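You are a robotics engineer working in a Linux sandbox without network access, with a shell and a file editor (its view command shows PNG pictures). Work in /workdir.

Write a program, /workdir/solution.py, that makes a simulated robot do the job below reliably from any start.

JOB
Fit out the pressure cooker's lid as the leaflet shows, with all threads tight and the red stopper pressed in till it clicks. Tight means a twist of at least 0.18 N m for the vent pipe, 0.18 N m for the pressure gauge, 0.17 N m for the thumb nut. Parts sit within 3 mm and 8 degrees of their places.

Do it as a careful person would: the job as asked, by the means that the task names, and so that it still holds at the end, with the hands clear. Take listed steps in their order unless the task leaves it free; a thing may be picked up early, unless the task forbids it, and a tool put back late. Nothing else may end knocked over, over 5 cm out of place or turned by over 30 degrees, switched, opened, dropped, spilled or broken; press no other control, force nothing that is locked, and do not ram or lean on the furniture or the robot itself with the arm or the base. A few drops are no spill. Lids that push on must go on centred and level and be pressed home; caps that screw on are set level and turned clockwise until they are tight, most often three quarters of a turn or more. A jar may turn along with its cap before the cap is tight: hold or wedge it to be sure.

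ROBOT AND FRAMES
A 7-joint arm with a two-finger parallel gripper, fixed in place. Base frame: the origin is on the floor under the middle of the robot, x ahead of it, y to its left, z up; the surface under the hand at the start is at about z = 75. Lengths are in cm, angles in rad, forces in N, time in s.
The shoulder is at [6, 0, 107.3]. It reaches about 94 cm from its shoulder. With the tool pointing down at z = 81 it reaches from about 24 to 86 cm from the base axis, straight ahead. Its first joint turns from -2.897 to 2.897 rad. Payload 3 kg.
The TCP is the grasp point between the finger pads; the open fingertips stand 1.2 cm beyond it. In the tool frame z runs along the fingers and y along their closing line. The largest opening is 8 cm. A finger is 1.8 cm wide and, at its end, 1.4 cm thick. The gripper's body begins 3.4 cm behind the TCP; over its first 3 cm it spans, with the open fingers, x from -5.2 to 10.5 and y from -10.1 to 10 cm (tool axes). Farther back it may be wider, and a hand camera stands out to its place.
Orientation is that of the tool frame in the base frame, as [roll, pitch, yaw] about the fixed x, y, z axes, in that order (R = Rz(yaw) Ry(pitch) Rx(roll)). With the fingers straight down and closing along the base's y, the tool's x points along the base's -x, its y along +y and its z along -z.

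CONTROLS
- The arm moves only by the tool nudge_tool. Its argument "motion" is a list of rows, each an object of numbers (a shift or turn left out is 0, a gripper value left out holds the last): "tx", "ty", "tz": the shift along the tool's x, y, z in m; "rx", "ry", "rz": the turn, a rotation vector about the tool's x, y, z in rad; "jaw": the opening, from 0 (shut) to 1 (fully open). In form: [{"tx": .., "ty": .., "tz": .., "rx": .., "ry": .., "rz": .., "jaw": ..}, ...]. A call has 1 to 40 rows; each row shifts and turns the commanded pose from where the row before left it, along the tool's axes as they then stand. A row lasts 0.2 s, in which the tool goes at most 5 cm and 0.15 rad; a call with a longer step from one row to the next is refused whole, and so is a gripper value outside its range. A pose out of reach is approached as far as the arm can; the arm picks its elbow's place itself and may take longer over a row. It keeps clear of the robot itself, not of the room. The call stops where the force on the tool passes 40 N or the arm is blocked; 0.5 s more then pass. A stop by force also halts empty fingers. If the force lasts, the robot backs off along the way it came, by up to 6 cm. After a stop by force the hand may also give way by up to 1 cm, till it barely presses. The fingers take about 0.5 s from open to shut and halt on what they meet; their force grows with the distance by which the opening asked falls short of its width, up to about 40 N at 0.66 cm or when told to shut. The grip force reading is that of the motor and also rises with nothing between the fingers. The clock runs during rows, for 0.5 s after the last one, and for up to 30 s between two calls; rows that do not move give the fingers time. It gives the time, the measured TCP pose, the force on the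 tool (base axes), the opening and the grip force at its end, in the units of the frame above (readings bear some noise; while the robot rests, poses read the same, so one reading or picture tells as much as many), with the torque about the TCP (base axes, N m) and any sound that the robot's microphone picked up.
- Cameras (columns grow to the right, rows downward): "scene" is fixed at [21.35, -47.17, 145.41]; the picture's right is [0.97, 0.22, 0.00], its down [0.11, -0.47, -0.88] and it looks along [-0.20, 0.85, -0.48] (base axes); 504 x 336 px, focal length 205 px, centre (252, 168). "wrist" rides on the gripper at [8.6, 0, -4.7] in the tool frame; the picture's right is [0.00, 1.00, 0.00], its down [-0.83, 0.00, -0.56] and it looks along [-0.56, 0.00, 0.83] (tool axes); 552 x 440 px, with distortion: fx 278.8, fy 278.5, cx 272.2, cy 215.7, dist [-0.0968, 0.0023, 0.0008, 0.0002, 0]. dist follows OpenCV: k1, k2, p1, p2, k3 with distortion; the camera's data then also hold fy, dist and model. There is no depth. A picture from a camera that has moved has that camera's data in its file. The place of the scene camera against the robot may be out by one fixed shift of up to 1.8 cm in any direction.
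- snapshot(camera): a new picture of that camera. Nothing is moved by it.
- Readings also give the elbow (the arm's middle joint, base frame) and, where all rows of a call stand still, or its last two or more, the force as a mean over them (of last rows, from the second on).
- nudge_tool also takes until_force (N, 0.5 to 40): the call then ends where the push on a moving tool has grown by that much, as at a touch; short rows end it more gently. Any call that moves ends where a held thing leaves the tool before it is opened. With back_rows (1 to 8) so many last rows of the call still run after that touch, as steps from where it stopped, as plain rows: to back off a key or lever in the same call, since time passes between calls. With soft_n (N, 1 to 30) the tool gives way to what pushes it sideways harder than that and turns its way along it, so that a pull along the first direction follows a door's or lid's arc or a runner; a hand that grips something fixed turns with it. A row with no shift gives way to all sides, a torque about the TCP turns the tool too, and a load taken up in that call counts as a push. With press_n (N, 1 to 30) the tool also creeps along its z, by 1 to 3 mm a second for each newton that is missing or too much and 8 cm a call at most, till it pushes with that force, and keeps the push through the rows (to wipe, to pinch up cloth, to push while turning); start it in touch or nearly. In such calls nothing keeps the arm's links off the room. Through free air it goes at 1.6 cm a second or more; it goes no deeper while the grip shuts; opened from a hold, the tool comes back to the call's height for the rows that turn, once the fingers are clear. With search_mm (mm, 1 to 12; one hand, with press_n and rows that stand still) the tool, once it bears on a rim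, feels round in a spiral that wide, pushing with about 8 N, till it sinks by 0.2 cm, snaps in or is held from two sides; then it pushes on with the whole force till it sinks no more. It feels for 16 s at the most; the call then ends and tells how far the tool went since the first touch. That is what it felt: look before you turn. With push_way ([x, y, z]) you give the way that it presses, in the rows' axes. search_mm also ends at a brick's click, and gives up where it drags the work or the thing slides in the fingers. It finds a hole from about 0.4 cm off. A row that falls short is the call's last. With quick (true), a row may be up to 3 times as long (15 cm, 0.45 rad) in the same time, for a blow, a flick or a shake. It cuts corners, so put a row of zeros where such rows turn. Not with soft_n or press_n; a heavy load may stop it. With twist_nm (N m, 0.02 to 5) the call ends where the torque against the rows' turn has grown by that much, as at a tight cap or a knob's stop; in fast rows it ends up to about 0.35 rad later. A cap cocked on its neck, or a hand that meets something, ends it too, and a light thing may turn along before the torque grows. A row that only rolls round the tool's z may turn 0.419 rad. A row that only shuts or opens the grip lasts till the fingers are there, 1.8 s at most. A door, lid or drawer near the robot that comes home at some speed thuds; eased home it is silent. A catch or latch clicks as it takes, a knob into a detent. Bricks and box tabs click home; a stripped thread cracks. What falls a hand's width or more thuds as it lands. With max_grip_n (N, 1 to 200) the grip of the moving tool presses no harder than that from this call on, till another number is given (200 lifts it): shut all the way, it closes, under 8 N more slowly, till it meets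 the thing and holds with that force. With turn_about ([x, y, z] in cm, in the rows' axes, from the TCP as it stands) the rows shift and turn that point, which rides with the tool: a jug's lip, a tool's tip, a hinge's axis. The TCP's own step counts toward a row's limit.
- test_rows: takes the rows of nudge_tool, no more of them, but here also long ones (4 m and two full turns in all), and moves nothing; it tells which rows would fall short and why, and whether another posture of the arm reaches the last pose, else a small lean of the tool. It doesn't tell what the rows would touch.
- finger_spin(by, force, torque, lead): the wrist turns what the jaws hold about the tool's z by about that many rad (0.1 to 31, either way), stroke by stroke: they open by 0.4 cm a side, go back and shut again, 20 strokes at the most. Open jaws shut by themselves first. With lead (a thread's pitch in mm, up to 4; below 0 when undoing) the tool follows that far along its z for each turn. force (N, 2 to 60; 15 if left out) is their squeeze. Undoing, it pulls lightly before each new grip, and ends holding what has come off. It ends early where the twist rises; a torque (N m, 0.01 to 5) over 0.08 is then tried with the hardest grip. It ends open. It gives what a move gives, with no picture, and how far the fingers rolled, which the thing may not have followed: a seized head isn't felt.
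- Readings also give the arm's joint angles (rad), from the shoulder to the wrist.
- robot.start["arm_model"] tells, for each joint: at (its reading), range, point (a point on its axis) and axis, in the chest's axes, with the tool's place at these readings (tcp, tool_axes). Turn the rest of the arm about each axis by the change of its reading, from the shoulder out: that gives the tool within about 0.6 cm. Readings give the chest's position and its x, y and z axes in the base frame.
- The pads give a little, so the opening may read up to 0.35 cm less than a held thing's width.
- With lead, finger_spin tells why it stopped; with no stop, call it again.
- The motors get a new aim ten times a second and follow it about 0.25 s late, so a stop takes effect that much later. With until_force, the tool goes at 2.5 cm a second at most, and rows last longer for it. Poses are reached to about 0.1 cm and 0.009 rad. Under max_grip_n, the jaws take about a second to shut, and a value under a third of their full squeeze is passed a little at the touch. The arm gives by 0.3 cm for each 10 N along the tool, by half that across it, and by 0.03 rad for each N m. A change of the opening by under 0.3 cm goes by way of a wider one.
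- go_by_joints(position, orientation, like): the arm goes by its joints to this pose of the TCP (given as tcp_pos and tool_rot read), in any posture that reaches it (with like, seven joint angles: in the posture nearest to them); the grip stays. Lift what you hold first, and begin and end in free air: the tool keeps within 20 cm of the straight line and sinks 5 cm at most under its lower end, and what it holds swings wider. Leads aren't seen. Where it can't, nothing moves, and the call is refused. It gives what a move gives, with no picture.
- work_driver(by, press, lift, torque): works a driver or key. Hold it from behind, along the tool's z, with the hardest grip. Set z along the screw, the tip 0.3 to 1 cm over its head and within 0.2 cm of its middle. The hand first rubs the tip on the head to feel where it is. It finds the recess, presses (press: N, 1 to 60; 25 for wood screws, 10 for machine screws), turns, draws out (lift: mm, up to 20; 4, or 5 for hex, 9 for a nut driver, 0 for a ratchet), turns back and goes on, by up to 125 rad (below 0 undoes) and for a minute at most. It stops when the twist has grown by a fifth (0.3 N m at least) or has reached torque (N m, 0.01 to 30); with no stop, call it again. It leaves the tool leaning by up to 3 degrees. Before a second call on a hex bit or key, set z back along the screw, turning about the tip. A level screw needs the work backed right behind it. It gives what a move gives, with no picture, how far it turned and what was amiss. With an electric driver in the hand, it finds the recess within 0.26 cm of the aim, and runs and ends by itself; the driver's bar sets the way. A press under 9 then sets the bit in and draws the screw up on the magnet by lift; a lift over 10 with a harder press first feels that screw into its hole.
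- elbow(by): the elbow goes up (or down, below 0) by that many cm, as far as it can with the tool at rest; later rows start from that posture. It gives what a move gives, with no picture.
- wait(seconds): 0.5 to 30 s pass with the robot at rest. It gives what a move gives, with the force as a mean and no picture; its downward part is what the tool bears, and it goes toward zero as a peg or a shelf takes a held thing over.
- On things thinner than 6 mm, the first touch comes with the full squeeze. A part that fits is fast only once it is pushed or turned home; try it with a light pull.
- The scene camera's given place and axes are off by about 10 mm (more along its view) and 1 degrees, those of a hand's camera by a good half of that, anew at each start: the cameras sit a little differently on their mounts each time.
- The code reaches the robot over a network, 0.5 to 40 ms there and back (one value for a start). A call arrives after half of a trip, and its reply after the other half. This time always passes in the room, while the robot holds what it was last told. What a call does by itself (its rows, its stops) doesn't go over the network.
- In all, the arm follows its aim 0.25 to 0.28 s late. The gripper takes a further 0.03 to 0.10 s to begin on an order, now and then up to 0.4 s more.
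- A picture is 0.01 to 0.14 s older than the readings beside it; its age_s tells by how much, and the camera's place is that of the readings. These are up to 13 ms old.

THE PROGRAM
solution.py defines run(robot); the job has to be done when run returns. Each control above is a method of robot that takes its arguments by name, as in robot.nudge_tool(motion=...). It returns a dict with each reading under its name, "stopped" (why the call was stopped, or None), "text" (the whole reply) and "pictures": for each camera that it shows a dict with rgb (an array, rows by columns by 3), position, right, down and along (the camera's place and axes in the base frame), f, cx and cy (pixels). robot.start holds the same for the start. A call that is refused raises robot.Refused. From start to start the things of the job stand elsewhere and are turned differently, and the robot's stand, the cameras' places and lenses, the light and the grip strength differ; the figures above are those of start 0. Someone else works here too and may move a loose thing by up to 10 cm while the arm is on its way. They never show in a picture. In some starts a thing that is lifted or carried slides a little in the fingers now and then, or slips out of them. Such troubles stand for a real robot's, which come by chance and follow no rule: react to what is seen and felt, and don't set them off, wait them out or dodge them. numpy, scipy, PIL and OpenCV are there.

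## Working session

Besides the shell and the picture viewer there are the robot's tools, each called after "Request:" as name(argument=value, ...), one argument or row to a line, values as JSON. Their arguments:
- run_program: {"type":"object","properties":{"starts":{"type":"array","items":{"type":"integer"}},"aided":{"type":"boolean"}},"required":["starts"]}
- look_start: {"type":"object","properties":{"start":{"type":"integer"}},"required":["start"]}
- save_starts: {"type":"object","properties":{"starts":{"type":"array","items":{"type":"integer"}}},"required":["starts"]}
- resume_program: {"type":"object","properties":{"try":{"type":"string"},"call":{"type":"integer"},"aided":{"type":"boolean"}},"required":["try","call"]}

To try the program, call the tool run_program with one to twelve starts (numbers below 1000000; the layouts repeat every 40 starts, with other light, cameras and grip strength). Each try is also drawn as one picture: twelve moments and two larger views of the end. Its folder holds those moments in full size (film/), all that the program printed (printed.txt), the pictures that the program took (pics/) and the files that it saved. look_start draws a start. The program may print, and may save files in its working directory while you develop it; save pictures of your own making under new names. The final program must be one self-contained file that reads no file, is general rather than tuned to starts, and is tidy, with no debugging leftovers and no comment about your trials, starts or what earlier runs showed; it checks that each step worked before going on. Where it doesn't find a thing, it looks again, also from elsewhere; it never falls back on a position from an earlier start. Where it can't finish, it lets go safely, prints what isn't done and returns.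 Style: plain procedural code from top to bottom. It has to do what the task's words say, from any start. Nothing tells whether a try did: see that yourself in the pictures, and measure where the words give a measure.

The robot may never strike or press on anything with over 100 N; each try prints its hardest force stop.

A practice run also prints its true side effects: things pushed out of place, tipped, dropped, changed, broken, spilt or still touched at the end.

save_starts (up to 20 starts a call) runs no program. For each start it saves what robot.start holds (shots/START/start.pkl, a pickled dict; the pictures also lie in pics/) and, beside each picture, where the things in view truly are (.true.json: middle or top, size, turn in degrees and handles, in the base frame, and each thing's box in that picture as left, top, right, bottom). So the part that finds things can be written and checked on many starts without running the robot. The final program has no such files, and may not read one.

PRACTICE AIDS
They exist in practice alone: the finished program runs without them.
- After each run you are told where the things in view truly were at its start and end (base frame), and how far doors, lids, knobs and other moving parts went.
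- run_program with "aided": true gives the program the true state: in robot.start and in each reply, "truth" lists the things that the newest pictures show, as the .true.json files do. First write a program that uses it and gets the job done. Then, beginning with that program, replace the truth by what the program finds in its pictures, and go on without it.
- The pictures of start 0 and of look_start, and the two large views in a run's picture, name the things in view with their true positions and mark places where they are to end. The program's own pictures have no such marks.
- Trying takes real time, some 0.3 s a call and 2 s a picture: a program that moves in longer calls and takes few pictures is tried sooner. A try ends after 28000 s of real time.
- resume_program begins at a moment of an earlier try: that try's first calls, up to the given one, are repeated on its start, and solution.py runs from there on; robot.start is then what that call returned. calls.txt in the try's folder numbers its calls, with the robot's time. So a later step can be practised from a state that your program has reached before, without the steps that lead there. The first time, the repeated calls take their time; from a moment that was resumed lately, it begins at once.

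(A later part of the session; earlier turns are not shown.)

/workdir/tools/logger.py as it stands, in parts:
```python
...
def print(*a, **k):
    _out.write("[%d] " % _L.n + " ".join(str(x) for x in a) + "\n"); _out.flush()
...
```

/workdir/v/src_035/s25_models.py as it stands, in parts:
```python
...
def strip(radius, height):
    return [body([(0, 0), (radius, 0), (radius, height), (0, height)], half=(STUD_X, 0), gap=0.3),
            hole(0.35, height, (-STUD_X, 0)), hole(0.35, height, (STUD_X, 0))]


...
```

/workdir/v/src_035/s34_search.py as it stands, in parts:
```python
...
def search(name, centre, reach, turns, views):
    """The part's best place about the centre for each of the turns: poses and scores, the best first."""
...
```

Request:
run_program(
  starts=[261,223,224,225,226,227,228,229,230,231,232,233],
)

```text
start 261: the program ran to its end; ended at 1599 s after 1241 calls; force stops 0; side effects: none; picture: runs/036_start261/film.png
truly, at the start (base frame, cm): cooker lid middle [51.7, 29.2, 78.4], turned -47.0 degrees; fibre washer middle [21.4, 46.2, 77.0], turned -40.0 degrees; fibre washer middle [28.3, 40.4, 77.0], turned -40.0 degrees; valve weight middle [30.8, 45.6, 77.3], turned -135.0 degrees; lock pin middle [33.9, 40.0, 77.4], turned -9.0 degrees; heat shield middle [73.7, 6.5, 77.2], turned -47.0 degrees; lid handle middle [72.5, 1.0, 78.3], turned 134.0 degrees; vent pipe middle [15.5, 41.2, 76.9], turned -57.0 degrees; pressure gauge middle [19.1, 33.0, 76.7], turned 93.0 degrees; safety stopper middle [45.7, 55.8, 76.9], turned -84.0 degrees; thumb nut middle [65.6, 0.2, 76.5], turned 39.0 degrees; thumb nut middle [67.6, -9.8, 75.7], turned -18.0 degrees; valve board middle [31.9, 51.8, 76.5], turned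 -40.0 degrees
truly, at the end (base frame, cm): cooker lid middle [51.6, 29.1, 78.4], turned -47.0 degrees; valve weight middle [51.5, 37.7, 83.3], turned -153.0 degrees; lock pin middle [49.8, 20.6, 80.5], turned -43.0 degrees; heat shield middle [50.9, 28.5, 79.2], turned -46.0 degrees; lid handle middle [50.9, 28.5, 82.1], turned 134.0 degrees; vent pipe middle [51.6, 37.6, 81.7], turned 14.0 degrees; pressure gauge middle [60.1, 28.6, 81.5], turned 119.0 degrees; safety stopper middle [42.9, 27.8, 80.0], turned -62.0 degrees; thumb nut middle [46.6, 33.0, 81.2], turned 138.0 degrees; thumb nut middle [55.1, 23.9, 81.2], turned 89.0 degrees; valve board middle [31.9, 51.8, 76.5], turned -40.0 degrees; cooker lid leaflet middle [72.4, 59.6, 88.3], turned -46.0 degrees; handle board middle [75.9, 8.6, 76.5], turned -47.0 degrees

start 223: the program ran to its end; ended at 1604 s after 1185 calls; force stops 0; side effects: none; picture: runs/036_start223/film.png
truly, at the start (base frame, cm): cooker lid middle [40.5, 31.8, 78.4], turned -42.0 degrees; fibre washer middle [9.2, 51.2, 77.0], turned -46.0 degrees; fibre washer middle [15.5, 44.7, 77.0], turned -46.0 degrees; valve weight middle [23.4, 50.8, 77.3], turned 61.0 degrees; lock pin middle [39.8, 64.0, 76.6], turned 88.0 degrees; heat shield middle [60.5, 10.3, 77.2], turned -45.0 degrees; lid handle middle [71.9, -1.8, 77.5], turned -142.0 degrees; vent pipe middle [6.9, 42.1, 76.9], turned -179.0 degrees; pressure gauge middle [22.4, 67.4, 77.5], turned -130.0 degrees; safety stopper middle [31.3, 52.8, 76.9], turned 66.0 degrees; thumb nut middle [46.8, 0.7, 75.7], turned 23.0 degrees; thumb nut middle [53.0, 2.2, 76.5], turned -45.0 degrees; valve board middle [20.2, 55.7, 76.5], turned -46.0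 degrees
truly, at the end (base frame, cm): cooker lid middle [40.4, 31.9, 78.4], turned -42.0 degrees; fibre washer middle [39.5, 40.4, 79.5], turned -80.0 degrees; valve weight middle [39.7, 40.3, 83.3], turned 38.0 degrees; lock pin middle [39.3, 23.2, 80.5], turned 62.0 degrees; heat shield middle [39.7, 31.1, 79.2], turned -42.0 degrees; lid handle middle [39.8, 31.2, 82.1], turned -42.0 degrees; vent pipe middle [39.6, 40.3, 81.7], turned -108.0 degrees; pressure gauge middle [48.8, 32.1, 81.5], turned -58.0 degrees; safety stopper middle [31.8, 29.8, 80.0], turned 49.0 degrees; thumb nut middle [44.3, 27.0, 81.2], turned 128.0 degrees; thumb nut middle [35.1, 35.2, 81.2], turned 37.0 degrees; handle board middle [62.6, 12.4, 76.5], turned -45.0 degrees; valve board middle [20.2, 55.7, 76.5], turned -46.0 degrees; cooker lid leaflet middle [71.0, 53.0, 88.3], turned -31.0 degrees

start 224: the program ran to its end; ended at 1410 s after 933 calls; force stops 0; side effects: none; picture: runs/036_start224/film.png
truly, at the start (base frame, cm): cooker lid middle [37.5, 36.8, 78.4], turned -40.0 degrees; fibre washer middle [5.7, 53.7, 77.0], turned -45.0 degrees; fibre washer middle [12.0, 47.4, 77.0], turned -45.0 degrees; valve weight middle [34.4, 66.8, 76.5], turned -40.0 degrees; heat shield middle [58.9, 13.3, 77.2], turned -53.0 degrees; lid handle middle [66.3, 21.2, 78.3], turned -62.0 degrees; vent pipe middle [14.7, 62.4, 77.7], turned -169.0 degrees; pressure gauge middle [-3.9, 60.7, 76.7], turned -168.0 degrees; safety stopper middle [17.9, 67.0, 76.9], turned 20.0 degrees; thumb nut middle [66.5, 11.1, 76.5], turned -127.0 degrees; thumb nut middle [51.5, 2.1, 76.2], turned -77.0 degrees; valve board middle [16.6, 58.3, 76.5], turned -45.0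 degrees; cooker lid leaflet middle [60.9, 58.2, 88.3], turned -42.0 degrees
truly, at the end (base frame, cm): cooker lid middle [37.2, 36.2, 78.4], turned -41.0 degrees; fibre washer middle [36.4, 44.6, 79.5], turned -72.0 degrees; valve weight middle [36.5, 44.7, 83.3], turned 9.0 degrees; lock pin middle [36.2, 27.5, 80.5], turned -123.0 degrees; heat shield middle [36.6, 35.5, 79.2], turned -41.0 degrees; lid handle middle [36.6, 35.5, 82.1], turned -42.0 degrees; vent pipe middle [36.4, 44.7, 81.7], turned -113.0 degrees; pressure gauge middle [45.7, 36.5, 81.5], turned -163.0 degrees; safety stopper middle [28.7, 34.1, 80.0], turned 4.0 degrees; thumb nut middle [41.2, 31.4, 81.2], turned -50.0 degrees; thumb nut middle [31.9, 39.6, 81.2], turned 64.0 degrees; cooker lid leaflet middle [60.9, 58.2, 88.3], turned -42.0 degrees; valve board middle [16.6, 58.3, 76.5], turned -45.0 degrees; handle board middle [61.5, 14.9, 76.5], turned -53.0 degrees

start 225: the program ran to its end; ended at 1957 s after 1535 calls; force stops 0; side effects: none; picture: runs/036_start225/film.png
truly, at the start (base frame, cm): cooker lid middle [50.9, 28.9, 78.4], turned -47.0 degrees; fibre washer middle [19.9, 47.9, 77.0], turned -49.0 degrees; fibre washer middle [25.8, 41.2, 77.0], turned -49.0 degrees; valve weight middle [18.2, 39.7, 76.5], turned 16.0 degrees; lock pin middle [27.8, 58.1, 77.4], turned -100.0 degrees; heat shield middle [71.5, 7.5, 77.2], turned -43.0 degrees; lid handle middle [82.6, 8.2, 78.3], turned 139.0 degrees; vent pipe middle [16.8, 57.6, 76.1], turned 140.0 degrees; pressure gauge middle [22.8, 31.3, 76.7], turned 40.0 degrees; safety stopper middle [34.4, 41.5, 76.9], turned 143.0 degrees; thumb nut middle [82.1, 15.9, 76.5], turned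 -52.0 degrees; thumb nut middle [65.1, 4.1, 76.5], turned 93.0 degrees; valve board middle [31.1, 51.8, 76.5], turned -49.0 degrees
truly, at the end (base frame, cm): cooker lid middle [50.5, 28.4, 78.4], turned -48.0 degrees; fibre washer middle [50.6, 36.9, 79.5], turned -75.0 degrees; valve weight middle [50.6, 36.9, 83.3], turned -14.0 degrees; lock pin middle [48.5, 19.9, 80.5], turned -150.0 degrees; heat shield middle [49.7, 27.8, 79.2], turned -48.0 degrees; lid handle middle [49.8, 27.8, 82.1], turned 132.0 degrees; vent pipe middle [50.6, 36.9, 81.7], turned 64.0 degrees; pressure gauge middle [58.9, 27.7, 81.5], turned 69.0 degrees; safety stopper middle [41.8, 27.3, 80.0], turned 65.0 degrees; thumb nut middle [45.6, 32.3, 81.2], turned 84.0 degrees; thumb nut middle [53.9, 23.2, 81.2], turned -132.0 degrees; cooker lid leaflet middle [80.6, 46.8, 88.3], turned -56.0 degrees; handle board middle [73.5, 9.7, 76.5], turned -43.0 degrees; valve board middle [31.1, 51.8, 76.5], turned -49.0 degrees

start 226: the program ran to its end; ended at 1464 s after 1117 calls; force stops 0; side effects: none; picture: runs/036_start226/film.png
truly, at the start (base frame, cm): cooker lid middle [48.6, 33.8, 78.4], turned -43.0 degrees; fibre washer middle [16.3, 50.2, 77.0], turned -45.0 degrees; fibre washer middle [22.6, 43.8, 77.0], turned -45.0 degrees; valve weight middle [42.5, 64.7, 76.5], turned -140.0 degrees; lock pin middle [29.7, 59.1, 77.4], turned -45.0 degrees; heat shield middle [69.8, 9.7, 77.2], turned -61.0 degrees; lid handle middle [77.7, 14.0, 78.3], turned -61.0 degrees; vent pipe middle [24.5, 29.6, 76.9], turned 143.0 degrees; pressure gauge middle [20.5, 70.1, 76.7], turned -132.0 degrees; safety stopper middle [27.0, 55.9, 76.9], turned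 -125.0 degrees; thumb nut middle [81.9, 17.5, 76.5], turned 84.0 degrees; thumb nut middle [84.6, 11.9, 76.5], turned -34.0 degrees
truly, at the end (base frame, cm): cooker lid middle [48.5, 33.9, 78.4], turned -43.0 degrees; fibre washer middle [47.9, 42.3, 79.5], turned -73.0 degrees; valve weight middle [47.9, 42.3, 83.3], turned -108.0 degrees; lock pin middle [47.3, 25.2, 80.5], turned -77.0 degrees; heat shield middle [47.8, 33.2, 79.2], turned -43.0 degrees; lid handle middle [47.9, 33.2, 82.1], turned -43.0 degrees; vent pipe middle [47.9, 42.3, 81.7], turned -168.0 degrees; pressure gauge middle [57.0, 33.9, 81.5], turned -114.0 degrees; safety stopper middle [39.9, 32.0, 80.0], turned -124.0 degrees; thumb nut middle [52.4, 28.9, 81.2], turned -167.0 degrees; thumb nut middle [43.3, 37.3, 81.2], turned 85.0 degrees; cooker lid leaflet middle [69.5, 60.6, 88.3], turned -41.0 degrees; valve board middle [27.2, 54.8, 76.5], turned -45.0 degrees; handle board middle [72.4, 11.1, 76.5], turned -61.0 degrees

start 227: the program ran to its end; ended at 1293 s after 756 calls; force stops 0; side effects: none; picture: runs/036_start227/film.png
truly, at the start (base frame, cm): cooker lid middle [45.8, 29.6, 78.4], turned -43.0 degrees; fibre washer middle [12.7, 46.7, 77.0], turned -45.0 degrees; fibre washer middle [19.1, 40.3, 77.0], turned -45.0 degrees; valve weight middle [43.8, 68.0, 76.5], turned -134.0 degrees; lock pin middle [26.1, 50.8, 77.4], turned 132.0 degrees; heat shield middle [65.9, 5.5, 77.2], turned -52.0 degrees; lid handle middle [79.5, 7.0, 78.3], turned -94.0 degrees; vent pipe middle [12.8, 35.7, 76.1], turned 31.0 degrees; pressure gauge middle [26.7, 74.1, 76.7], turned 119.0 degrees; safety stopper middle [7.1, 45.6, 76.1], turned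 -66.0 degrees; thumb nut middle [22.6, 24.0, 75.7], turned -125.0 degrees; thumb nut middle [68.5, 15.7, 76.5], turned 18.0 degrees
truly, at the end (base frame, cm): cooker lid middle [45.5, 29.5, 78.4], turned -43.0 degrees; fibre washer middle [45.0, 38.0, 79.5], turned -72.0 degrees; valve weight middle [44.9, 38.0, 83.3], turned 168.0 degrees; lock pin middle [44.3, 20.9, 80.5], turned 88.0 degrees; heat shield middle [44.9, 28.8, 79.2], turned -43.0 degrees; lid handle middle [44.8, 28.8, 82.1], turned -43.0 degrees; vent pipe middle [45.0, 38.0, 81.7], turned 26.0 degrees; pressure gauge middle [54.0, 29.5, 81.5], turned 139.0 degrees; safety stopper middle [37.0, 27.7, 80.0], turned -107.0 degrees; thumb nut middle [40.3, 33.0, 81.2], turned -56.0 degrees; thumb nut middle [49.4, 24.6, 81.2], turned 105.0 degrees; cooker lid leaflet middle [70.7, 54.8, 88.3], turned -31.0 degrees; valve board middle [23.7, 51.3, 76.5], turned -45.0 degrees; handle board middle [68.2, 7.3, 76.5], turned -52.0 degrees

start 228: the program ran to its end; ended at 1779 s after 1259 calls; force stops 0; side effects: none; picture: runs/036_start228/film.png
truly, at the start (base frame, cm): cooker lid middle [55.5, 40.7, 78.4], turned -45.0 degrees; fibre washer middle [23.3, 57.3, 77.0], turned -45.0 degrees; fibre washer middle [29.7, 50.9, 77.0], turned -45.0 degrees; valve weight middle [36.5, 61.0, 77.3], turned -126.0 degrees; lock pin middle [13.4, 61.3, 76.6], turned 17.0 degrees; heat shield middle [75.8, 16.6, 77.2], turned -44.0 degrees; lid handle middle [85.7, 24.9, 78.3], turned 107.0 degrees; vent pipe middle [39.0, 74.3, 77.7], turned -136.0 degrees; pressure gauge middle [28.0, 76.2, 76.7], turned -27.0 degrees; safety stopper middle [34.4, 34.0, 76.1], turned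 -169.0 degrees; thumb nut middle [77.9, 5.4, 76.5], turned 69.0 degrees; thumb nut middle [61.6, 7.7, 75.7], turned 87.0 degrees
truly, at the end (base frame, cm): cooker lid middle [55.4, 40.4, 78.4], turned -45.0 degrees; fibre washer middle [63.9, 40.1, 79.5], turned -84.0 degrees; fibre washer middle [55.0, 48.9, 79.5], turned -73.0 degrees; valve weight middle [55.1, 48.8, 83.3], turned -145.0 degrees; lock pin middle [53.9, 31.7, 80.5], turned -32.0 degrees; heat shield middle [54.7, 39.6, 79.2], turned -45.0 degrees; lid handle middle [54.8, 39.6, 82.1], turned 135.0 degrees; vent pipe middle [55.1, 48.9, 81.7], turned -93.0 degrees; pressure gauge middle [63.9, 40.1, 81.5], turned -4.0 degrees; safety stopper middle [46.8, 38.8, 80.0], turned -117.0 degrees; thumb nut middle [59.1, 35.3, 81.2], turned 166.0 degrees; thumb nut middle [50.3, 44.0, 81.2], turned 176.0 degrees; cooker lid leaflet middle [84.9, 59.5, 88.3], turned -55.0 degrees; valve board middle [34.3, 61.9, 76.5], turned -45.0 degrees; handle board middle [78.0, 18.7, 76.5], turned -44.0 degrees

start 229: the program ran to its end; ended at 1448 s after 1036 calls; force stops 0; side effects: none; picture: runs/036_start229/film.png
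truly, at the start (base frame, cm): cooker lid middle [49.9, 35.6, 78.4], turned -132.0 degrees; fibre washer middle [19.4, 52.7, 77.0], turned -45.0 degrees; fibre washer middle [25.8, 46.4, 77.0], turned -45.0 degrees; valve weight middle [45.4, 70.1, 76.5], turned 130.0 degrees; lock pin middle [49.1, 66.0, 76.6], turned 118.0 degrees; heat shield middle [71.1, 13.8, 77.2], turned -45.0 degrees; lid handle middle [74.5, 23.3, 78.3], turned -41.0 degrees; vent pipe middle [27.1, 64.5, 77.7], turned -70.0 degrees; pressure gauge middle [15.9, 63.9, 76.7], turned -65.0 degrees; safety stopper middle [33.7, 68.3, 76.9], turned -174.0 degrees; thumb nut middle [86.4, 7.0, 75.7], turned 92.0 degrees; thumb nut middle [56.7, 5.5, 75.7], turned -84.0 degrees; valve board middle [30.4, 57.3, 76.5], turned -45.0 degrees
truly, at the end (base frame, cm): cooker lid middle [49.9, 35.5, 78.4], turned -132.0 degrees; valve weight middle [58.4, 36.2, 83.3], turned 107.0 degrees; lock pin middle [41.2, 36.6, 80.5], turned 154.0 degrees; heat shield middle [49.1, 36.1, 79.2], turned -132.0 degrees; lid handle middle [49.1, 36.2, 82.1], turned -132.0 degrees; vent pipe middle [58.3, 36.2, 81.7], turned -48.0 degrees; pressure gauge middle [50.0, 27.0, 81.5], turned -52.0 degrees; safety stopper middle [47.9, 44.1, 80.0], turned 167.0 degrees; thumb nut middle [53.3, 40.8, 81.2], turned 100.0 degrees; thumb nut middle [45.0, 31.6, 81.2], turned -77.0 degrees; valve board middle [30.4, 57.3, 76.5], turned -45.0 degrees; handle board middle [73.2, 15.9, 76.5], turned -45.0 degrees; cooker lid leaflet middle [73.0, 65.6, 88.3], turned -54.0 degrees

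start 230: the program ran to its end; ended at 1637 s after 1233 calls; force stops 0; side effects: none; picture: runs/036_start230/film.png
truly, at the start (base frame, cm): cooker lid middle [39.5, 40.3, 78.4], turned -48.0 degrees; fibre washer middle [9.2, 57.3, 77.0], turned -45.0 degrees; fibre washer middle [15.6, 50.9, 77.0], turned -45.0 degrees; valve weight middle [32.1, 73.8, 76.5], turned 79.0 degrees; lock pin middle [18.7, 75.3, 76.6], turned -20.0 degrees; heat shield middle [61.1, 19.3, 77.2], turned -43.0 degrees; lid handle middle [54.6, 2.7, 76.2], turned 136.0 degrees; vent pipe middle [40.4, 74.0, 76.9], turned -138.0 degrees; pressure gauge middle [21.1, 53.7, 77.5], turned -113.0 degrees; safety stopper middle [29.0, 67.2, 76.9], turned 75.0 degrees; thumb nut middle [70.7, 4.8, 75.7], turned 11.0 degrees; thumb nut middle [74.5, 26.7, 76.5], turned -49.0 degrees; valve board middle [20.1, 61.8, 76.5], turned -45.0 degrees
truly, at the end (base frame, cm): cooker lid middle [38.3, 37.9, 78.4], turned -54.0 degrees; fibre washer middle [39.3, 46.3, 79.5], turned -118.0 degrees; valve weight middle [39.5, 46.4, 83.3], turned 111.0 degrees; lock pin middle [35.3, 29.7, 80.5], turned -65.0 degrees; heat shield middle [37.4, 37.4, 79.2], turned -54.0 degrees; lid handle middle [37.5, 37.4, 82.1], turned 126.0 degrees; vent pipe middle [39.4, 46.4, 81.7], turned -36.0 degrees; pressure gauge middle [46.6, 36.3, 81.5], turned -88.0 degrees; safety stopper middle [29.5, 37.8, 80.0], turned 40.0 degrees; thumb nut middle [41.1, 32.3, 81.2], turned 75.0 degrees; thumb nut middle [33.9, 42.4, 81.2], turned 29.0 degrees; handle board middle [63.1, 21.5, 76.5], turned -43.0 degrees; valve board middle [20.1, 61.8, 76.5], turned -45.0 degrees; cooker lid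 leaflet middle [66.5, 64.1, 88.3], turned -51.0 degrees

start 231: the program ran to its end; ended at 1565 s after 1181 calls; force stops 0; side effects: none; picture: runs/036_start231/film.png
truly, at the start (base frame, cm): cooker lid middle [43.8, 27.6, 78.4], turned -45.0 degrees; fibre washer middle [12.7, 46.7, 77.0], turned -45.0 degrees; fibre washer middle [19.1, 40.3, 77.0], turned -45.0 degrees; valve weight middle [17.9, 30.5, 76.5], turned -19.0 degrees; heat shield middle [67.0, 3.0, 77.2], turned -40.0 degrees; lid handle middle [77.0, 4.9, 78.3], turned 115.0 degrees; vent pipe middle [13.2, 52.3, 77.7], turned -124.0 degrees; pressure gauge middle [6.8, 57.5, 76.7], turned -42.0 degrees; safety stopper middle [41.6, 66.1, 76.1], turned -164.0 degrees; thumb nut middle [56.8, -9.7, 75.7], turned 13.0 degrees; thumb nut middle [78.5, 13.8, 76.5], turned 167.0 degrees; handle board middle [68.9, 5.3, 76.5], turned -40.0 degrees
truly, at the end (base frame, cm): cooker lid middle [43.7, 27.3, 78.4], turned -45.0 degrees; fibre washer middle [43.4, 35.8, 79.5], turned -75.0 degrees; valve weight middle [43.4, 35.8, 83.3], turned -31.0 degrees; lock pin middle [42.2, 18.7, 80.5], turned 126.0 degrees; heat shield middle [43.1, 26.7, 79.2], turned 135.0 degrees; lid handle middle [43.1, 26.6, 82.1], turned 135.0 degrees; vent pipe middle [43.4, 35.8, 81.7], turned -101.0 degrees; pressure gauge middle [52.2, 27.1, 81.5], turned -38.0 degrees; safety stopper middle [35.1, 25.7, 80.0], turned -168.0 degrees; thumb nut middle [47.4, 22.2, 81.2], turned 122.0 degrees; thumb nut middle [38.6, 31.0, 81.2], turned -102.0 degrees; valve board middle [23.7, 51.3, 76.5], turned -45.0 degrees; cooker lid leaflet middle [71.5, 54.0, 88.3], turned -32.0 degrees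; handle board middle [68.9, 5.3, 76.5], turned -40.0 degrees

start 232: the program ran to its end; ended at 1262 s after 779 calls; force stops 0; side effects: none; picture: runs/036_start232/film.png
truly, at the start (base frame, cm): cooker lid middle [42.4, 43.4, 78.4], turned -45.0 degrees; fibre washer middle [13.7, 61.2, 77.0], turned -42.0 degrees; fibre washer middle [20.4, 55.1, 77.0], turned -42.0 degrees; valve weight middle [21.2, 70.0, 77.3], turned -123.0 degrees; lock pin middle [26.2, 61.0, 77.4], turned -87.0 degrees; heat shield middle [64.0, 20.9, 77.2], turned -45.0 degrees; lid handle middle [70.7, 30.3, 78.3], turned 170.0 degrees; vent pipe middle [38.7, 70.3, 77.7], turned -18.0 degrees; pressure gauge middle [8.3, 52.5, 76.7], turned 63.0 degrees; safety stopper middle [21.6, 76.8, 76.9], turned 145.0 degrees; thumb nut middle [52.7, 11.1, 75.7], turned 11.0 degrees; thumb nut middle [54.4, 6.5, 75.7], turned -38.0 degrees; handle board middle [66.1, 23.0, 76.5], turned -45.0 degrees
truly, at the end (base frame, cm): cooker lid middle [42.3, 43.3, 78.4], turned -45.0 degrees; fibre washer middle [42.0, 51.8, 79.5], turned -62.0 degrees; valve weight middle [42.0, 51.8, 83.3], turned -145.0 degrees; lock pin middle [40.7, 34.7, 80.5], turned -114.0 degrees; heat shield middle [41.6, 42.7, 79.2], turned -45.0 degrees; lid handle middle [41.6, 42.7, 82.1], turned 135.0 degrees; vent pipe middle [42.1, 51.8, 81.7], turned 57.0 degrees; pressure gauge middle [50.8, 43.0, 81.5], turned 82.0 degrees; safety stopper middle [33.7, 41.8, 80.0], turned 111.0 degrees; thumb nut middle [45.9, 38.2, 81.2], turned 90.0 degrees; thumb nut middle [37.2, 47.0, 81.2], turned 57.0 degrees; valve board middle [24.4, 66.3, 76.5], turned -42.0 degrees; cooker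 lid leaflet middle [60.5, 74.3, 88.3], turned -38.0 degrees; handle board middle [66.1, 23.0, 76.5], turned -45.0 degrees

start 233: the program ran to its end; ended at 1359 s after 834 calls; force stops 0; side effects: none; picture: runs/036_start233/film.png
truly, at the start (base frame, cm): cooker lid middle [39.4, 45.8, 78.4], turned -43.0 degrees; valve weight middle [12.2, 48.9, 76.5], turned 138.0 degrees; heat shield middle [60.5, 24.4, 77.2], turned -45.0 degrees; lid handle middle [65.5, 35.9, 78.3], turned -5.0 degrees; thumb nut middle [75.4, 31.7, 76.5], turned 97.0 degrees; thumb nut middle [71.1, 19.6, 76.1], turned -78.0 degrees; handle board middle [62.6, 26.5, 76.5], turned -45.0 degrees
truly, at the end (base frame, cm): cooker lid middle [39.3, 45.8, 78.4], turned -43.0 degrees; fibre washer middle [38.8, 54.2, 79.5], turned -72.0 degrees; valve weight middle [38.8, 54.3, 83.3], turned 114.0 degrees; lock pin middle [38.1, 37.1, 80.5], turned -160.0 degrees; heat shield middle [38.7, 45.1, 79.2], turned -43.0 degrees; lid handle middle [38.6, 45.0, 82.1], turned 137.0 degrees; vent pipe middle [38.8, 54.2, 81.7], turned 91.0 degrees; pressure gauge middle [47.8, 45.8, 81.5], turned -74.0 degrees; safety stopper middle [30.8, 43.9, 80.0], turned 138.0 degrees; thumb nut middle [34.1, 49.3, 81.2], turned -159.0 degrees; thumb nut middle [43.2, 40.8, 81.2], turned 117.0 degrees; cooker lid leaflet middle [69.7, 63.8, 88.3], turned -51.0 degrees; handle board middle [62.6, 26.5, 76.5], turned -45.0 degrees; valve board middle [20.2, 68.9, 76.5], turned -45.0 degrees
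```

```bash
cd /workdir; cp -rn runs/036_* data/; for d in data/036_*; do echo "== $d: $(grep -c '=====' $d/notes.txt) attempts; $(grep -h 'Done\|Not done' $d/notes.txt | cut -c1-30) $(grep END $d/notes.txt | cut -c1-60)"; grep "screwed" $d/notes.txt | cut -d' ' -f3- | tr '\n' ';'; echo; grep "STOP\|grip changed\|pick failed\|lift failed\|fell short\|HEARD" $d/notes.txt | cut -c1-140; grep " lid " $d/notes.txt | python3 -c "
import sys,re
for l in sys.stdin:
    m=re.findall(r'-?\d+\.\d*',l)
    if len(m)>=5 and (abs(float(m[1]))+abs(float(m[2]))>0.3 or abs(float(m[4]))>1): print('   LID',l.strip())
"; done
```

```text
== data/036_start223: 12 attempts; [1185] Done: all parts are sea [1185] END t 2432 cpu 148 clock 1604.5 rss 350 vm
[0.19 0.2  0.2  0.22 0.2  0.19 0.21 0.2 ] 41.3;[0.4] 20.65;[0.29 0.24 0.26 0.28 0.26] 40.6;[0.27 0.23 0.24 0.26 0.25] 42.0;
[527] HEARD ['heard: snap']
== data/036_start224: 14 attempts; [933] Done: all parts are seat [933] END t 2103 cpu 151 clock 1410.1 rss 350 vm
[0.32 0.34 0.33] 26.55;[0.15 0.41] 23.6;[0.25 0.31 0.33 0.28] 42.0;[0.37 0.34 0.38] 42.05;
[347] HEARD ['heard: snap']
[351] fell short [29.09 34.53 87.94] [28.95 34.56 87.33] [-1.    9.78]
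[435] STOP stopped in row 6: the held thing left the tool; the commanded pose is now the measured one
[436] grip changed 2.16 0.02 [66.32 21.21 82.75]
[436] lift failed [-0.04  0.04  2.54] 0.02
   LID [790] lid 0.59 [ 0.14 -0.37 -0.  ] -1.37
== data/036_start225: 18 attempts; [1535] Done: all parts are sea [1535] END t 2722 cpu 154 clock 1957.1 rss 344 vm
[0.2  0.22 0.2  0.18 0.22 0.22 0.19 0.18] 41.3;[0.45] 20.65;[0.18 0.2  0.19 0.19 0.18 0.2  0.18 0.17] 46.2;[0.24 0.24 0.22 0.2  0.19 0.18 0.22 0.2 ] 49.4;
[147] STOP stopped in row 12: the held thing left the tool; the commanded pose is now the measured one
[148] grip changed 2.62 0.0 [43.73 41.16 83.  ]
[581] STOP stopped in row 10: the held thing left the tool; the commanded pose is now the measured one
[582] grip changed 2.08 0.01 [40.98 29.23 84.18]
[630] HEARD ['heard: snap']
[861] grip changed 2.3 0.0 [65.16  4.12 79.65]
[861] lift failed [ 0.05 -0.02  2.49] 0.0
[862] STOP stopped in row 1: the held thing left the tool; the commanded pose is now the measured one
[862] fell short [65.17  4.12 86.32] [65.17  4.12 79.66] [-0.2  12.91]
   LID [1205] lid 0.66 [ 0.23 -0.47 -0.  ] -1.42
== data/036_start226: 12 attempts; [1117] Done: all parts are sea [1117] END t 2142 cpu 111 clock 1463.6 rss 350 vm
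[0.22 0.22 0.22 0.22 0.24 0.26 0.21 0.22] 41.3;[0.4] 20.65;[0.29 0.26 0.29 0.28] 42.0;[0.29 0.26 0.29 0.27] 41.8;
[518] HEARD ['heard: snap']
== data/036_start227: 14 attempts; [756] Done: all parts are seat [756] END t 1839 cpu 163 clock 1292.6 rss 345 vm
[0.3  0.35 0.34] 26.55;[0.38] 20.65;[0.41] 34.8;[0.41] 39.25;
[356] HEARD ['heard: snap']
== data/036_start228: 13 attempts; [1259] Done: all parts are sea [1259] END t 2513 cpu 331 clock 1779.1 rss 350 vm
[0.22 0.22 0.23 0.23 0.22 0.23 0.26 0.24] 41.3;[0.47] 20.65;[0.3  0.29 0.3  0.3 ] 41.85;[0.29 0.3  0.27 0.27] 43.8;
[548] HEARD ['heard: snap']
== data/036_start229: 13 attempts; [1036] Done: all parts are sea [1036] END t 2209 cpu 151 clock 1448.4 rss 345 vm
[0.24 0.24 0.24 0.25 0.24 0.26 0.26] 38.35;[0.39] 20.65;[0.32 0.32 0.32] 36.4;[0.35 0.35 0.29] 39.2;
[488] HEARD ['heard: snap']
== data/036_start230: 14 attempts; [1233] Done: all parts are sea [1233] END t 2423 cpu 143 clock 1637.1 rss 344 vm
[0.23 0.24 0.24 0.26 0.24 0.24 0.29] 38.35;[0.41] 20.65;[0.26 0.22 0.22 0.19 0.22 0.2  0.21 0.23] 46.4;[0.35 0.29 0.3 ] 42.0;
[506] HEARD ['heard: snap']
   LID [1059] lid 0.17 [ 0.38 -1.35 -0.  ] 0.12
== data/036_start231: 12 attempts; [1181] Done: all parts are sea [1181] END t 2373 cpu 131 clock 1564.6 rss 343 vm
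[0.21 0.22 0.22 0.23 0.25 0.22 0.25 0.22] 41.3;[0.46] 20.65;[0.26 0.25 0.28 0.27 0.26] 43.2;[0.29 0.3  0.26 0.24 0.3 ] 45.05;
[523] HEARD ['heard: snap']
== data/036_start232: 13 attempts; [779] Done: all parts are seat [779] END t 1745 cpu 132 clock 1262.5 rss 342 vm
[0.32 0.31 0.29 0.3 ] 29.5;[0.41] 20.65;[0.39] 34.8;[0.38] 40.6;
[417] HEARD ['heard: snap']
== data/036_start233: 14 attempts; [834] Done: all parts are seat [834] END t 1951 cpu 168 clock 1359.2 rss 347 vm
[0.28 0.28 0.3  0.29] 29.5;[0.48] 20.65;[0.4] 37.8;[0.4] 37.7;
[415] HEARD ['heard: snap']
== data/036_start261: 12 attempts; [1241] Done: all parts are sea [1241] END t 2429 cpu 133 clock 1598.7 rss 351 vm
[0.19 0.19 0.23 0.22 0.2  0.23 0.21 0.23] 41.3;[0.39] 20.65;[0.26 0.24 0.24 0.23 0.23 0.24] 44.8;[0.28 0.24 0.25 0.22 0.25 0.24] 46.5;
[509] HEARD ['heard: snap']
```

```bash
cd /workdir; awk -F'[][]' '$2>=840 && $2<=1100' data/036_start230/notes.txt | cut -c1-170; echo; awk -F'[][]' '$2>=1060 && $2<=1215' data/036_start225/notes.txt | cut -c1-170 | tail -40
```

```text
[852] tightened 31 0.1 0.22 2.3 5.41 [-0.07 -0.18]
[885] tightened 31 0.06 0.22 2.96 5.41 [-0.19 -0.28]
[918] tightened 31 0.04 0.19 3.63 6.53 [-0.23 -0.31]
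[951] tightened 31 0.04 0.22 3.63 7.49 [-0.15 -0.4 ]
[984] tightened 31 0.04 0.2 4.67 7.01 [-0.42 -0.41]
[1017] tightened 31 0.03 0.21 3.99 7.31 [-0.23 -0.4 ]
[1050] tightened 31 0.04 0.23 4.41 7.5 [-0.43 -0.34]
[1051] screwed [0.26 0.22 0.22 0.19 0.22 0.2  0.21 0.23] 46.4
[1059] lid 0.17 [ 0.38 -1.35 -0.  ] 0.12
[1068] lid 0.67 [-0.01  0.01 -0.  ] -0.38
[1068] inspect thumb nut 0.71 [ 0.03 -0.01  0.01] 0.88 -0.01
[1068] strokes -1.92 1.4
[1068] ===== thumb nut t 2192 clock 1436.8
[1074] lid 0.62 [-0.  0.  0.] 0.07
[1074] inspect thumb nut 0.74 [0.02 0.01 0.02] 0.27 0.03
[1078] stroke 0.13 [-0.02 -0.    0.09] [0.4, -1.6, 0.7] 0.05 2.07 True

[1068] tightened 30 0.09 0.19 1.68 4.1 [-0.1  -0.02]
[1100] tightened 30 0.07 0.18 1.45 3.01 [-0.03 -0.09]
[1132] tightened 30 0.08 0.2 1.99 5.1 [-0.05 -0.1 ]
[1164] tightened 30 0.05 0.18 1.74 4.44 [-0.04 -0.15]
[1196] tightened 30 0.04 0.17 2.33 4.08 [-0.1  -0.12]
[1197] screwed [0.18 0.2  0.19 0.19 0.18 0.2  0.18 0.17] 46.2
[1205] lid 0.66 [ 0.23 -0.47 -0.  ] -1.42
[1205] inspect thumb nut 0.76 [-0.01 -0.02  0.02] 0.86 0.01
[1205] strokes -2.37 1.45
[1205] ===== thumb nut t 2251 clock 1642.3
[1211] lid 0.69 [0.01 0.02 0.  ] -0.13
[1211] inspect thumb nut 0.77 [-0.02  0.    0.  ] 0.42 0.0
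[1215] stroke 0.13 [ 0.04 -0.01  0.07] [-1.7, 0.4, 0.3] 0.13 2.09 True
```

```bash
cd /workdir; cat > v/strokes.py <<'EOF'
import json,sys,re,numpy as np
run,a,b=sys.argv[1],int(sys.argv[2]),int(sys.argv[3])
for l in open(run+'/log.jsonl'):
    l=json.loads(l)
    if a<=l['n']<=b:
        g=lambda k:re.search(k+r': (.*)',l['text']).group(1) if k+':' in l['text'] else ''
        print(l['n'],l['call'][:5],g('tcp_pos'),g('tool_rot'),'F',g('contact_force'),'M',g('moment'),g('opening'),g('grasp_force'))
EOF
python v/strokes.py data/036_start230 815 852; echo; python v/strokes.py data/036_start230 952 986
```

```text
815 nudge [42.7, 34.83, 82.07] [-3.136, -0.002, -1.194] F [-0.5, -0.9, 0.0] M [0.01, -0.06, 0.15] 2.2 26.5
816 nudge [42.69, 34.83, 82.07] [-3.135, -0.002, -1.238] F [5.4, 2.5, -0.6] M [0.01, 0.12, 0.13] 2.21 25.9
817 nudge [42.69, 34.82, 82.07] [-3.138, 0.0, -1.276] F [0.0, 0.0, 1.1] M [0.06, -0.04, 0.12] 2.22 25.9
818 nudge [42.69, 34.82, 82.07] [-3.136, 0.0, -1.312] F [0.6, 0.2, 0.1] M [0.06, -0.02, 0.09] 2.22 26.2
819 nudge [42.7, 34.81, 82.07] [-3.136, -0.002, -1.352] F [0.2, 0.1, 2.1] M [0.0, -0.04, 0.09] 2.22 26.2
820 nudge [42.75, 34.83, 82.1] [-3.141, 0.0, -0.117] F [-0.4, 0.7, -0.4] M [-0.02, -0.02, 0.02] 3.24 0.0
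821 nudge [42.75, 34.82, 82.11] [-3.141, 0.0, -0.124] F [-0.9, -0.5, 0.6] M [0.06, 0.01, -0.18] 2.09 25.9
822 nudge [42.76, 34.82, 82.11] [-3.142, 0.0, -0.153] F [0.2, -1.0, 1.3] M [0.01, 0.02, 0.03] 2.08 25.2
823 nudge [42.76, 34.81, 82.11] [-3.141, -0.002, -0.188] F [0.2, -1.8, 1.8] M [0.08, -0.05, 0.19] 2.08 26.1
824 nudge [42.73, 34.81, 82.11] [-3.14, -0.003, -0.228] F [2.3, -0.3, -0.3] M [0.08, -0.06, 0.26] 2.09 26.0
825 nudge [42.73, 34.8, 82.11] [-3.138, -0.005, -0.267] F [3.3, 0.8, -0.2] M [-0.07, 0.0, 0.25] 2.11 26.0
826 nudge [42.73, 34.8, 82.11] [-3.14, 0.002, -0.305] F [-0.3, -1.0, 0.3] M [0.1, -0.1, 0.16] 2.13 25.7
827 nudge [42.74, 34.79, 82.11] [-3.138, 0.0, -0.346] F [2.4, 0.0, -0.3] M [-0.05, -0.01, 0.19] 2.15 25.7
828 nudge [42.74, 34.78, 82.11] [-3.137, -0.002, -0.388] F [-0.3, -2.5, 2.2] M [0.01, -0.07, 0.2] 2.19 26.4
829 nudge [42.76, 34.77, 82.08] [-3.134, -0.004, -0.433] F [-0.1, -0.5, 1.1] M [0.11, -0.1, 0.15] 2.19 26.3
830 nudge [42.77, 34.76, 82.08] [-3.138, -0.002, -0.475] F [0.2, 0.5, 0.1] M [-0.02, -0.05, 0.19] 2.2 25.7
831 nudge [42.78, 34.75, 82.08] [-3.138, 0.0, -0.513] F [-0.7, -0.5, 0.0] M [0.01, -0.05, 0.13] 2.2 26.5
832 nudge [42.78, 34.74, 82.08] [-3.138, -0.002, -0.551] F [-0.9, -2.6, 2.0] M [0.05, -0.05, 0.08] 2.21 26.3
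833 nudge [42.76, 34.73, 82.08] [-3.137, -0.002, -0.59] F [1.1, -0.7, 1.0] M [0.09, -0.1, 0.06] 2.22 26.5
834 nudge [42.76, 34.72, 82.08] [-3.136, -0.004, -0.637] F [-0.7, -0.5, 1.2] M [0.08, -0.06, 0.11] 2.22 25.5
835 nudge [42.76, 34.7, 82.09] [-3.14, 0.003, -0.672] F [-1.0, -0.7, 1.9] M [-0.04, -0.02, 0.1] 2.22 26.5
836 nudge [42.77, 34.68, 82.09] [-3.138, 0.004, -0.716] F [2.4, 1.1, 0.3] M [-0.05, 0.01, -0.02] 2.22 25.4
837 nudge [42.76, 34.69, 82.09] [-3.14, 0.002, -0.757] F [-1.2, -4.4, 2.1] M [0.08, -0.06, 0.01] 2.21 26.5
838 nudge [42.74, 34.69, 82.09] [-3.136, 0.002, -0.796] F [-0.4, -3.6, 1.7] M [0.02, -0.04, -0.03] 2.21 26.0
839 nudge [42.73, 34.69, 82.1] [-3.136, 0.002, -0.834] F [2.0, 0.0, -0.6] M [-0.09, 0.04, -0.06] 2.19 26.4
840 nudge [42.72, 34.7, 82.1] [-3.14, -0.005, -0.875] F [0.0, -3.4, -0.1] M [0.07, -0.08, -0.09] 2.2 25.8
841 nudge [42.72, 34.7, 82.09] [-3.138, -0.002, -0.922] F [-1.3, -1.8, 1.7] M [0.08, -0.03, -0.12] 2.11 26.1
842 nudge [42.71, 34.69, 82.09] [-3.138, -0.001, -0.957] F [-0.4, -2.1, 1.4] M [0.09, -0.11, -0.1] 2.11 25.9
843 nudge [42.69, 34.72, 82.1] [-3.138, -0.002, -0.993] F [0.9, 0.7, -0.1] M [-0.03, 0.06, -0.01] 2.1 26.1
844 nudge [42.69, 34.72, 82.1] [-3.138, -0.003, -1.026] F [1.9, -0.3, -0.1] M [-0.04, 0.01, 0.11] 2.09 26.2
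845 nudge [42.69, 34.7, 82.1] [-3.136, -0.003, -1.065] F [-1.8, -1.1, 1.0] M [0.0, -0.14, 0.25] 2.1 25.9
846 nudge [42.7, 34.7, 82.09] [3.14, -0.002, -1.105] F [-0.6, -4.3, 0.3] M [0.01, -0.12, 0.21] 2.08 26.1
847 nudge [42.69, 34.71, 82.1] [3.14, -0.002, -1.149] F [-0.9, -3.1, 0.9] M [-0.02, -0.13, 0.26] 2.11 26.4
848 nudge [42.67, 34.71, 82.12] [-3.14, -0.003, -1.191] F [5.2, 1.5, -0.4] M [0.01, 0.03, 0.15] 2.15 25.6
849 nudge [42.67, 34.7, 82.13] [-3.14, -0.004, -1.231] F [2.3, 1.0, 0.3] M [0.0, 0.08, 0.15] 2.16 26.0
850 nudge [42.67, 34.69, 82.14] [-3.138, -0.005, -1.265] F [2.3, 0.5, 0.3] M [-0.02, 0.06, 0.13] 2.14 26.5
851 nudge [42.67, 34.67, 82.14] [-3.138, -0.002, -1.311] F [3.1, 0.3, 0.4] M [0.0, 0.05, 0.14] 2.18 26.2
852 nudge [42.68, 34.65, 82.16] [-3.138, -0.003, -1.347] F [2.0, 0.8, -0.1] M [-0.01, 0.04, 0.1] 2.18 25.5

952 nudge [42.12, 33.7, 82.1] [-3.141, -0.002, -0.117] F [-0.1, 0.5, 0.0] M [0.01, 0.03, 0.0] 3.16 0.1
953 nudge [42.09, 33.63, 82.1] [3.14, 0.003, -0.115] F [1.6, -0.1, 0.6] M [-0.06, 0.05, 0.08] 2.22 26.8
954 nudge [42.09, 33.6, 82.11] [3.14, 0.003, -0.156] F [-1.9, -3.9, 4.1] M [0.0, 0.03, 0.06] 2.24 25.6
955 nudge [42.08, 33.6, 82.13] [3.14, 0.004, -0.194] F [-2.2, -6.1, 5.2] M [-0.04, 0.05, 0.01] 2.24 26.1
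956 nudge [42.09, 33.58, 82.13] [3.138, 0.003, -0.234] F [-2.8, -5.4, 5.0] M [0.05, 0.0, 0.05] 2.24 26.2
957 nudge [42.08, 33.56, 82.13] [3.138, 0.002, -0.276] F [1.8, -3.9, 1.5] M [0.06, -0.02, -0.02] 2.21 26.2
958 nudge [42.06, 33.55, 82.14] [3.138, 0.002, -0.314] F [-1.2, -6.1, 6.9] M [0.06, -0.01, -0.05] 2.2 26.1
959 nudge [42.03, 33.49, 82.12] [3.14, 0.002, -0.356] F [-1.0, -6.6, 6.1] M [0.01, -0.01, -0.02] 2.21 25.3
960 nudge [42.01, 33.48, 82.12] [3.141, 0.0, -0.401] F [-1.7, -6.8, 9.0] M [-0.03, 0.02, -0.07] 2.15 25.8
961 nudge [41.99, 33.47, 82.11] [-3.14, -0.001, -0.441] F [0.1, -5.5, 8.2] M [0.03, -0.03, -0.1] 2.11 25.6
962 nudge [41.98, 33.47, 82.09] [3.138, 0.005, -0.483] F [1.6, -2.7, 0.0] M [-0.03, -0.01, -0.17] 2.12 25.9
963 nudge [41.97, 33.47, 82.11] [3.138, 0.003, -0.518] F [4.0, -2.1, 0.6] M [-0.1, -0.04, -0.02] 2.1 25.9
964 nudge [41.95, 33.45, 82.11] [3.14, 0.003, -0.555] F [-1.4, -5.9, 6.4] M [0.06, -0.1, 0.13] 2.1 25.9
965 nudge [41.93, 33.43, 82.11] [-3.14, 0.002, -0.588] F [2.3, -2.3, -0.6] M [0.06, -0.1, 0.2] 2.1 26.3
966 nudge [41.89, 33.45, 82.1] [-3.14, -0.002, -0.632] F [4.7, -2.1, 0.9] M [-0.12, 0.09, 0.29] 2.13 26.2
967 nudge [41.87, 33.44, 82.09] [3.14, 0.005, -0.67] F [4.7, 2.2, -1.1] M [0.0, 0.11, 0.16] 2.12 26.0
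968 nudge [41.87, 33.43, 82.09] [3.138, 0.005, -0.712] F [-1.7, -3.5, 6.8] M [-0.02, 0.04, 0.21] 2.13 25.8
969 nudge [41.87, 33.42, 82.09] [3.14, 0.005, -0.747] F [-1.2, -3.4, 5.9] M [0.05, 0.03, 0.19] 2.14 25.9
970 nudge [41.86, 33.41, 82.09] [3.141, 0.005, -0.791] F [1.5, -4.0, 4.5] M [0.01, -0.02, 0.2] 2.19 25.5
971 nudge [41.85, 33.38, 82.09] [-3.142, 0.005, -0.833] F [0.3, -1.7, 4.2] M [0.05, -0.02, 0.15] 2.19 26.0
972 nudge [41.84, 33.35, 82.1] [-3.14, 0.005, -0.869] F [2.0, -1.6, 0.3] M [0.02, -0.1, 0.16] 2.19 25.1
973 nudge [41.82, 33.33, 82.1] [-3.138, 0.005, -0.909] F [0.0, -3.2, 6.8] M [-0.02, 0.0, 0.14] 2.24 26.2
974 nudge [41.79, 33.31, 82.1] [-3.14, 0.002, -0.95] F [0.6, -2.9, 4.1] M [0.03, -0.02, 0.1] 2.25 25.7
975 nudge [41.79, 33.29, 82.11] [-3.138, 0.002, -0.993] F [-3.9, -3.5, 6.7] M [0.06, -0.02, 0.07] 2.23 25.7
976 nudge [41.78, 33.27, 82.12] [-3.138, 0.002, -1.037] F [0.1, -2.0, 7.0] M [0.03, 0.02, 0.06] 2.23 26.1
977 nudge [41.77, 33.26, 82.12] [3.138, 0.005, -1.072] F [-1.6, -4.8, 8.8] M [0.03, -0.07, 0.02] 2.22 25.7
978 nudge [41.74, 33.27, 82.12] [3.141, 0.006, -1.117] F [1.5, -6.4, 7.1] M [-0.04, -0.17, 0.0] 2.22 26.1
979 nudge [41.71, 33.31, 82.13] [-3.141, 0.005, -1.159] F [-1.0, -6.1, 10.5] M [-0.04, -0.03, -0.03] 2.21 25.9
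980 nudge [41.7, 33.3, 82.11] [-3.14, 0.005, -1.198] F [-1.9, -4.0, 10.1] M [-0.02, 0.03, -0.02] 2.21 25.9
981 nudge [41.68, 33.28, 82.11] [-3.141, -0.002, -1.235] F [5.5, -0.1, 0.7] M [-0.02, -0.01, -0.04] 2.17 25.9
982 nudge [41.66, 33.27, 82.1] [-3.14, -0.002, -1.276] F [6.2, -1.0, -0.3] M [-0.02, 0.01, -0.13] 2.18 25.7
983 nudge [41.66, 33.24, 82.1] [3.14, 0.0, -1.32] F [4.5, -0.7, -0.1] M [0.0, -0.03, -0.1] 2.14 26.0
984 nudge [41.67, 33.22, 82.1] [3.14, 0.0, -1.361] F [2.8, -0.2, -0.7] M [-0.04, -0.01, -0.17] 2.11 25.9
985 nudge [41.65, 33.19, 82.08] [-3.14, 0.0, -0.115] F [-0.3, 0.7, 0.1] M [0.04, 0.02, 0.03] 3.19 0.2
986 nudge [41.63, 33.16, 82.08] [-3.14, 0.0, -0.113] F [-4.7, -3.1, 10.8] M [0.04, 0.03, 0.01] 2.23 26.2
```

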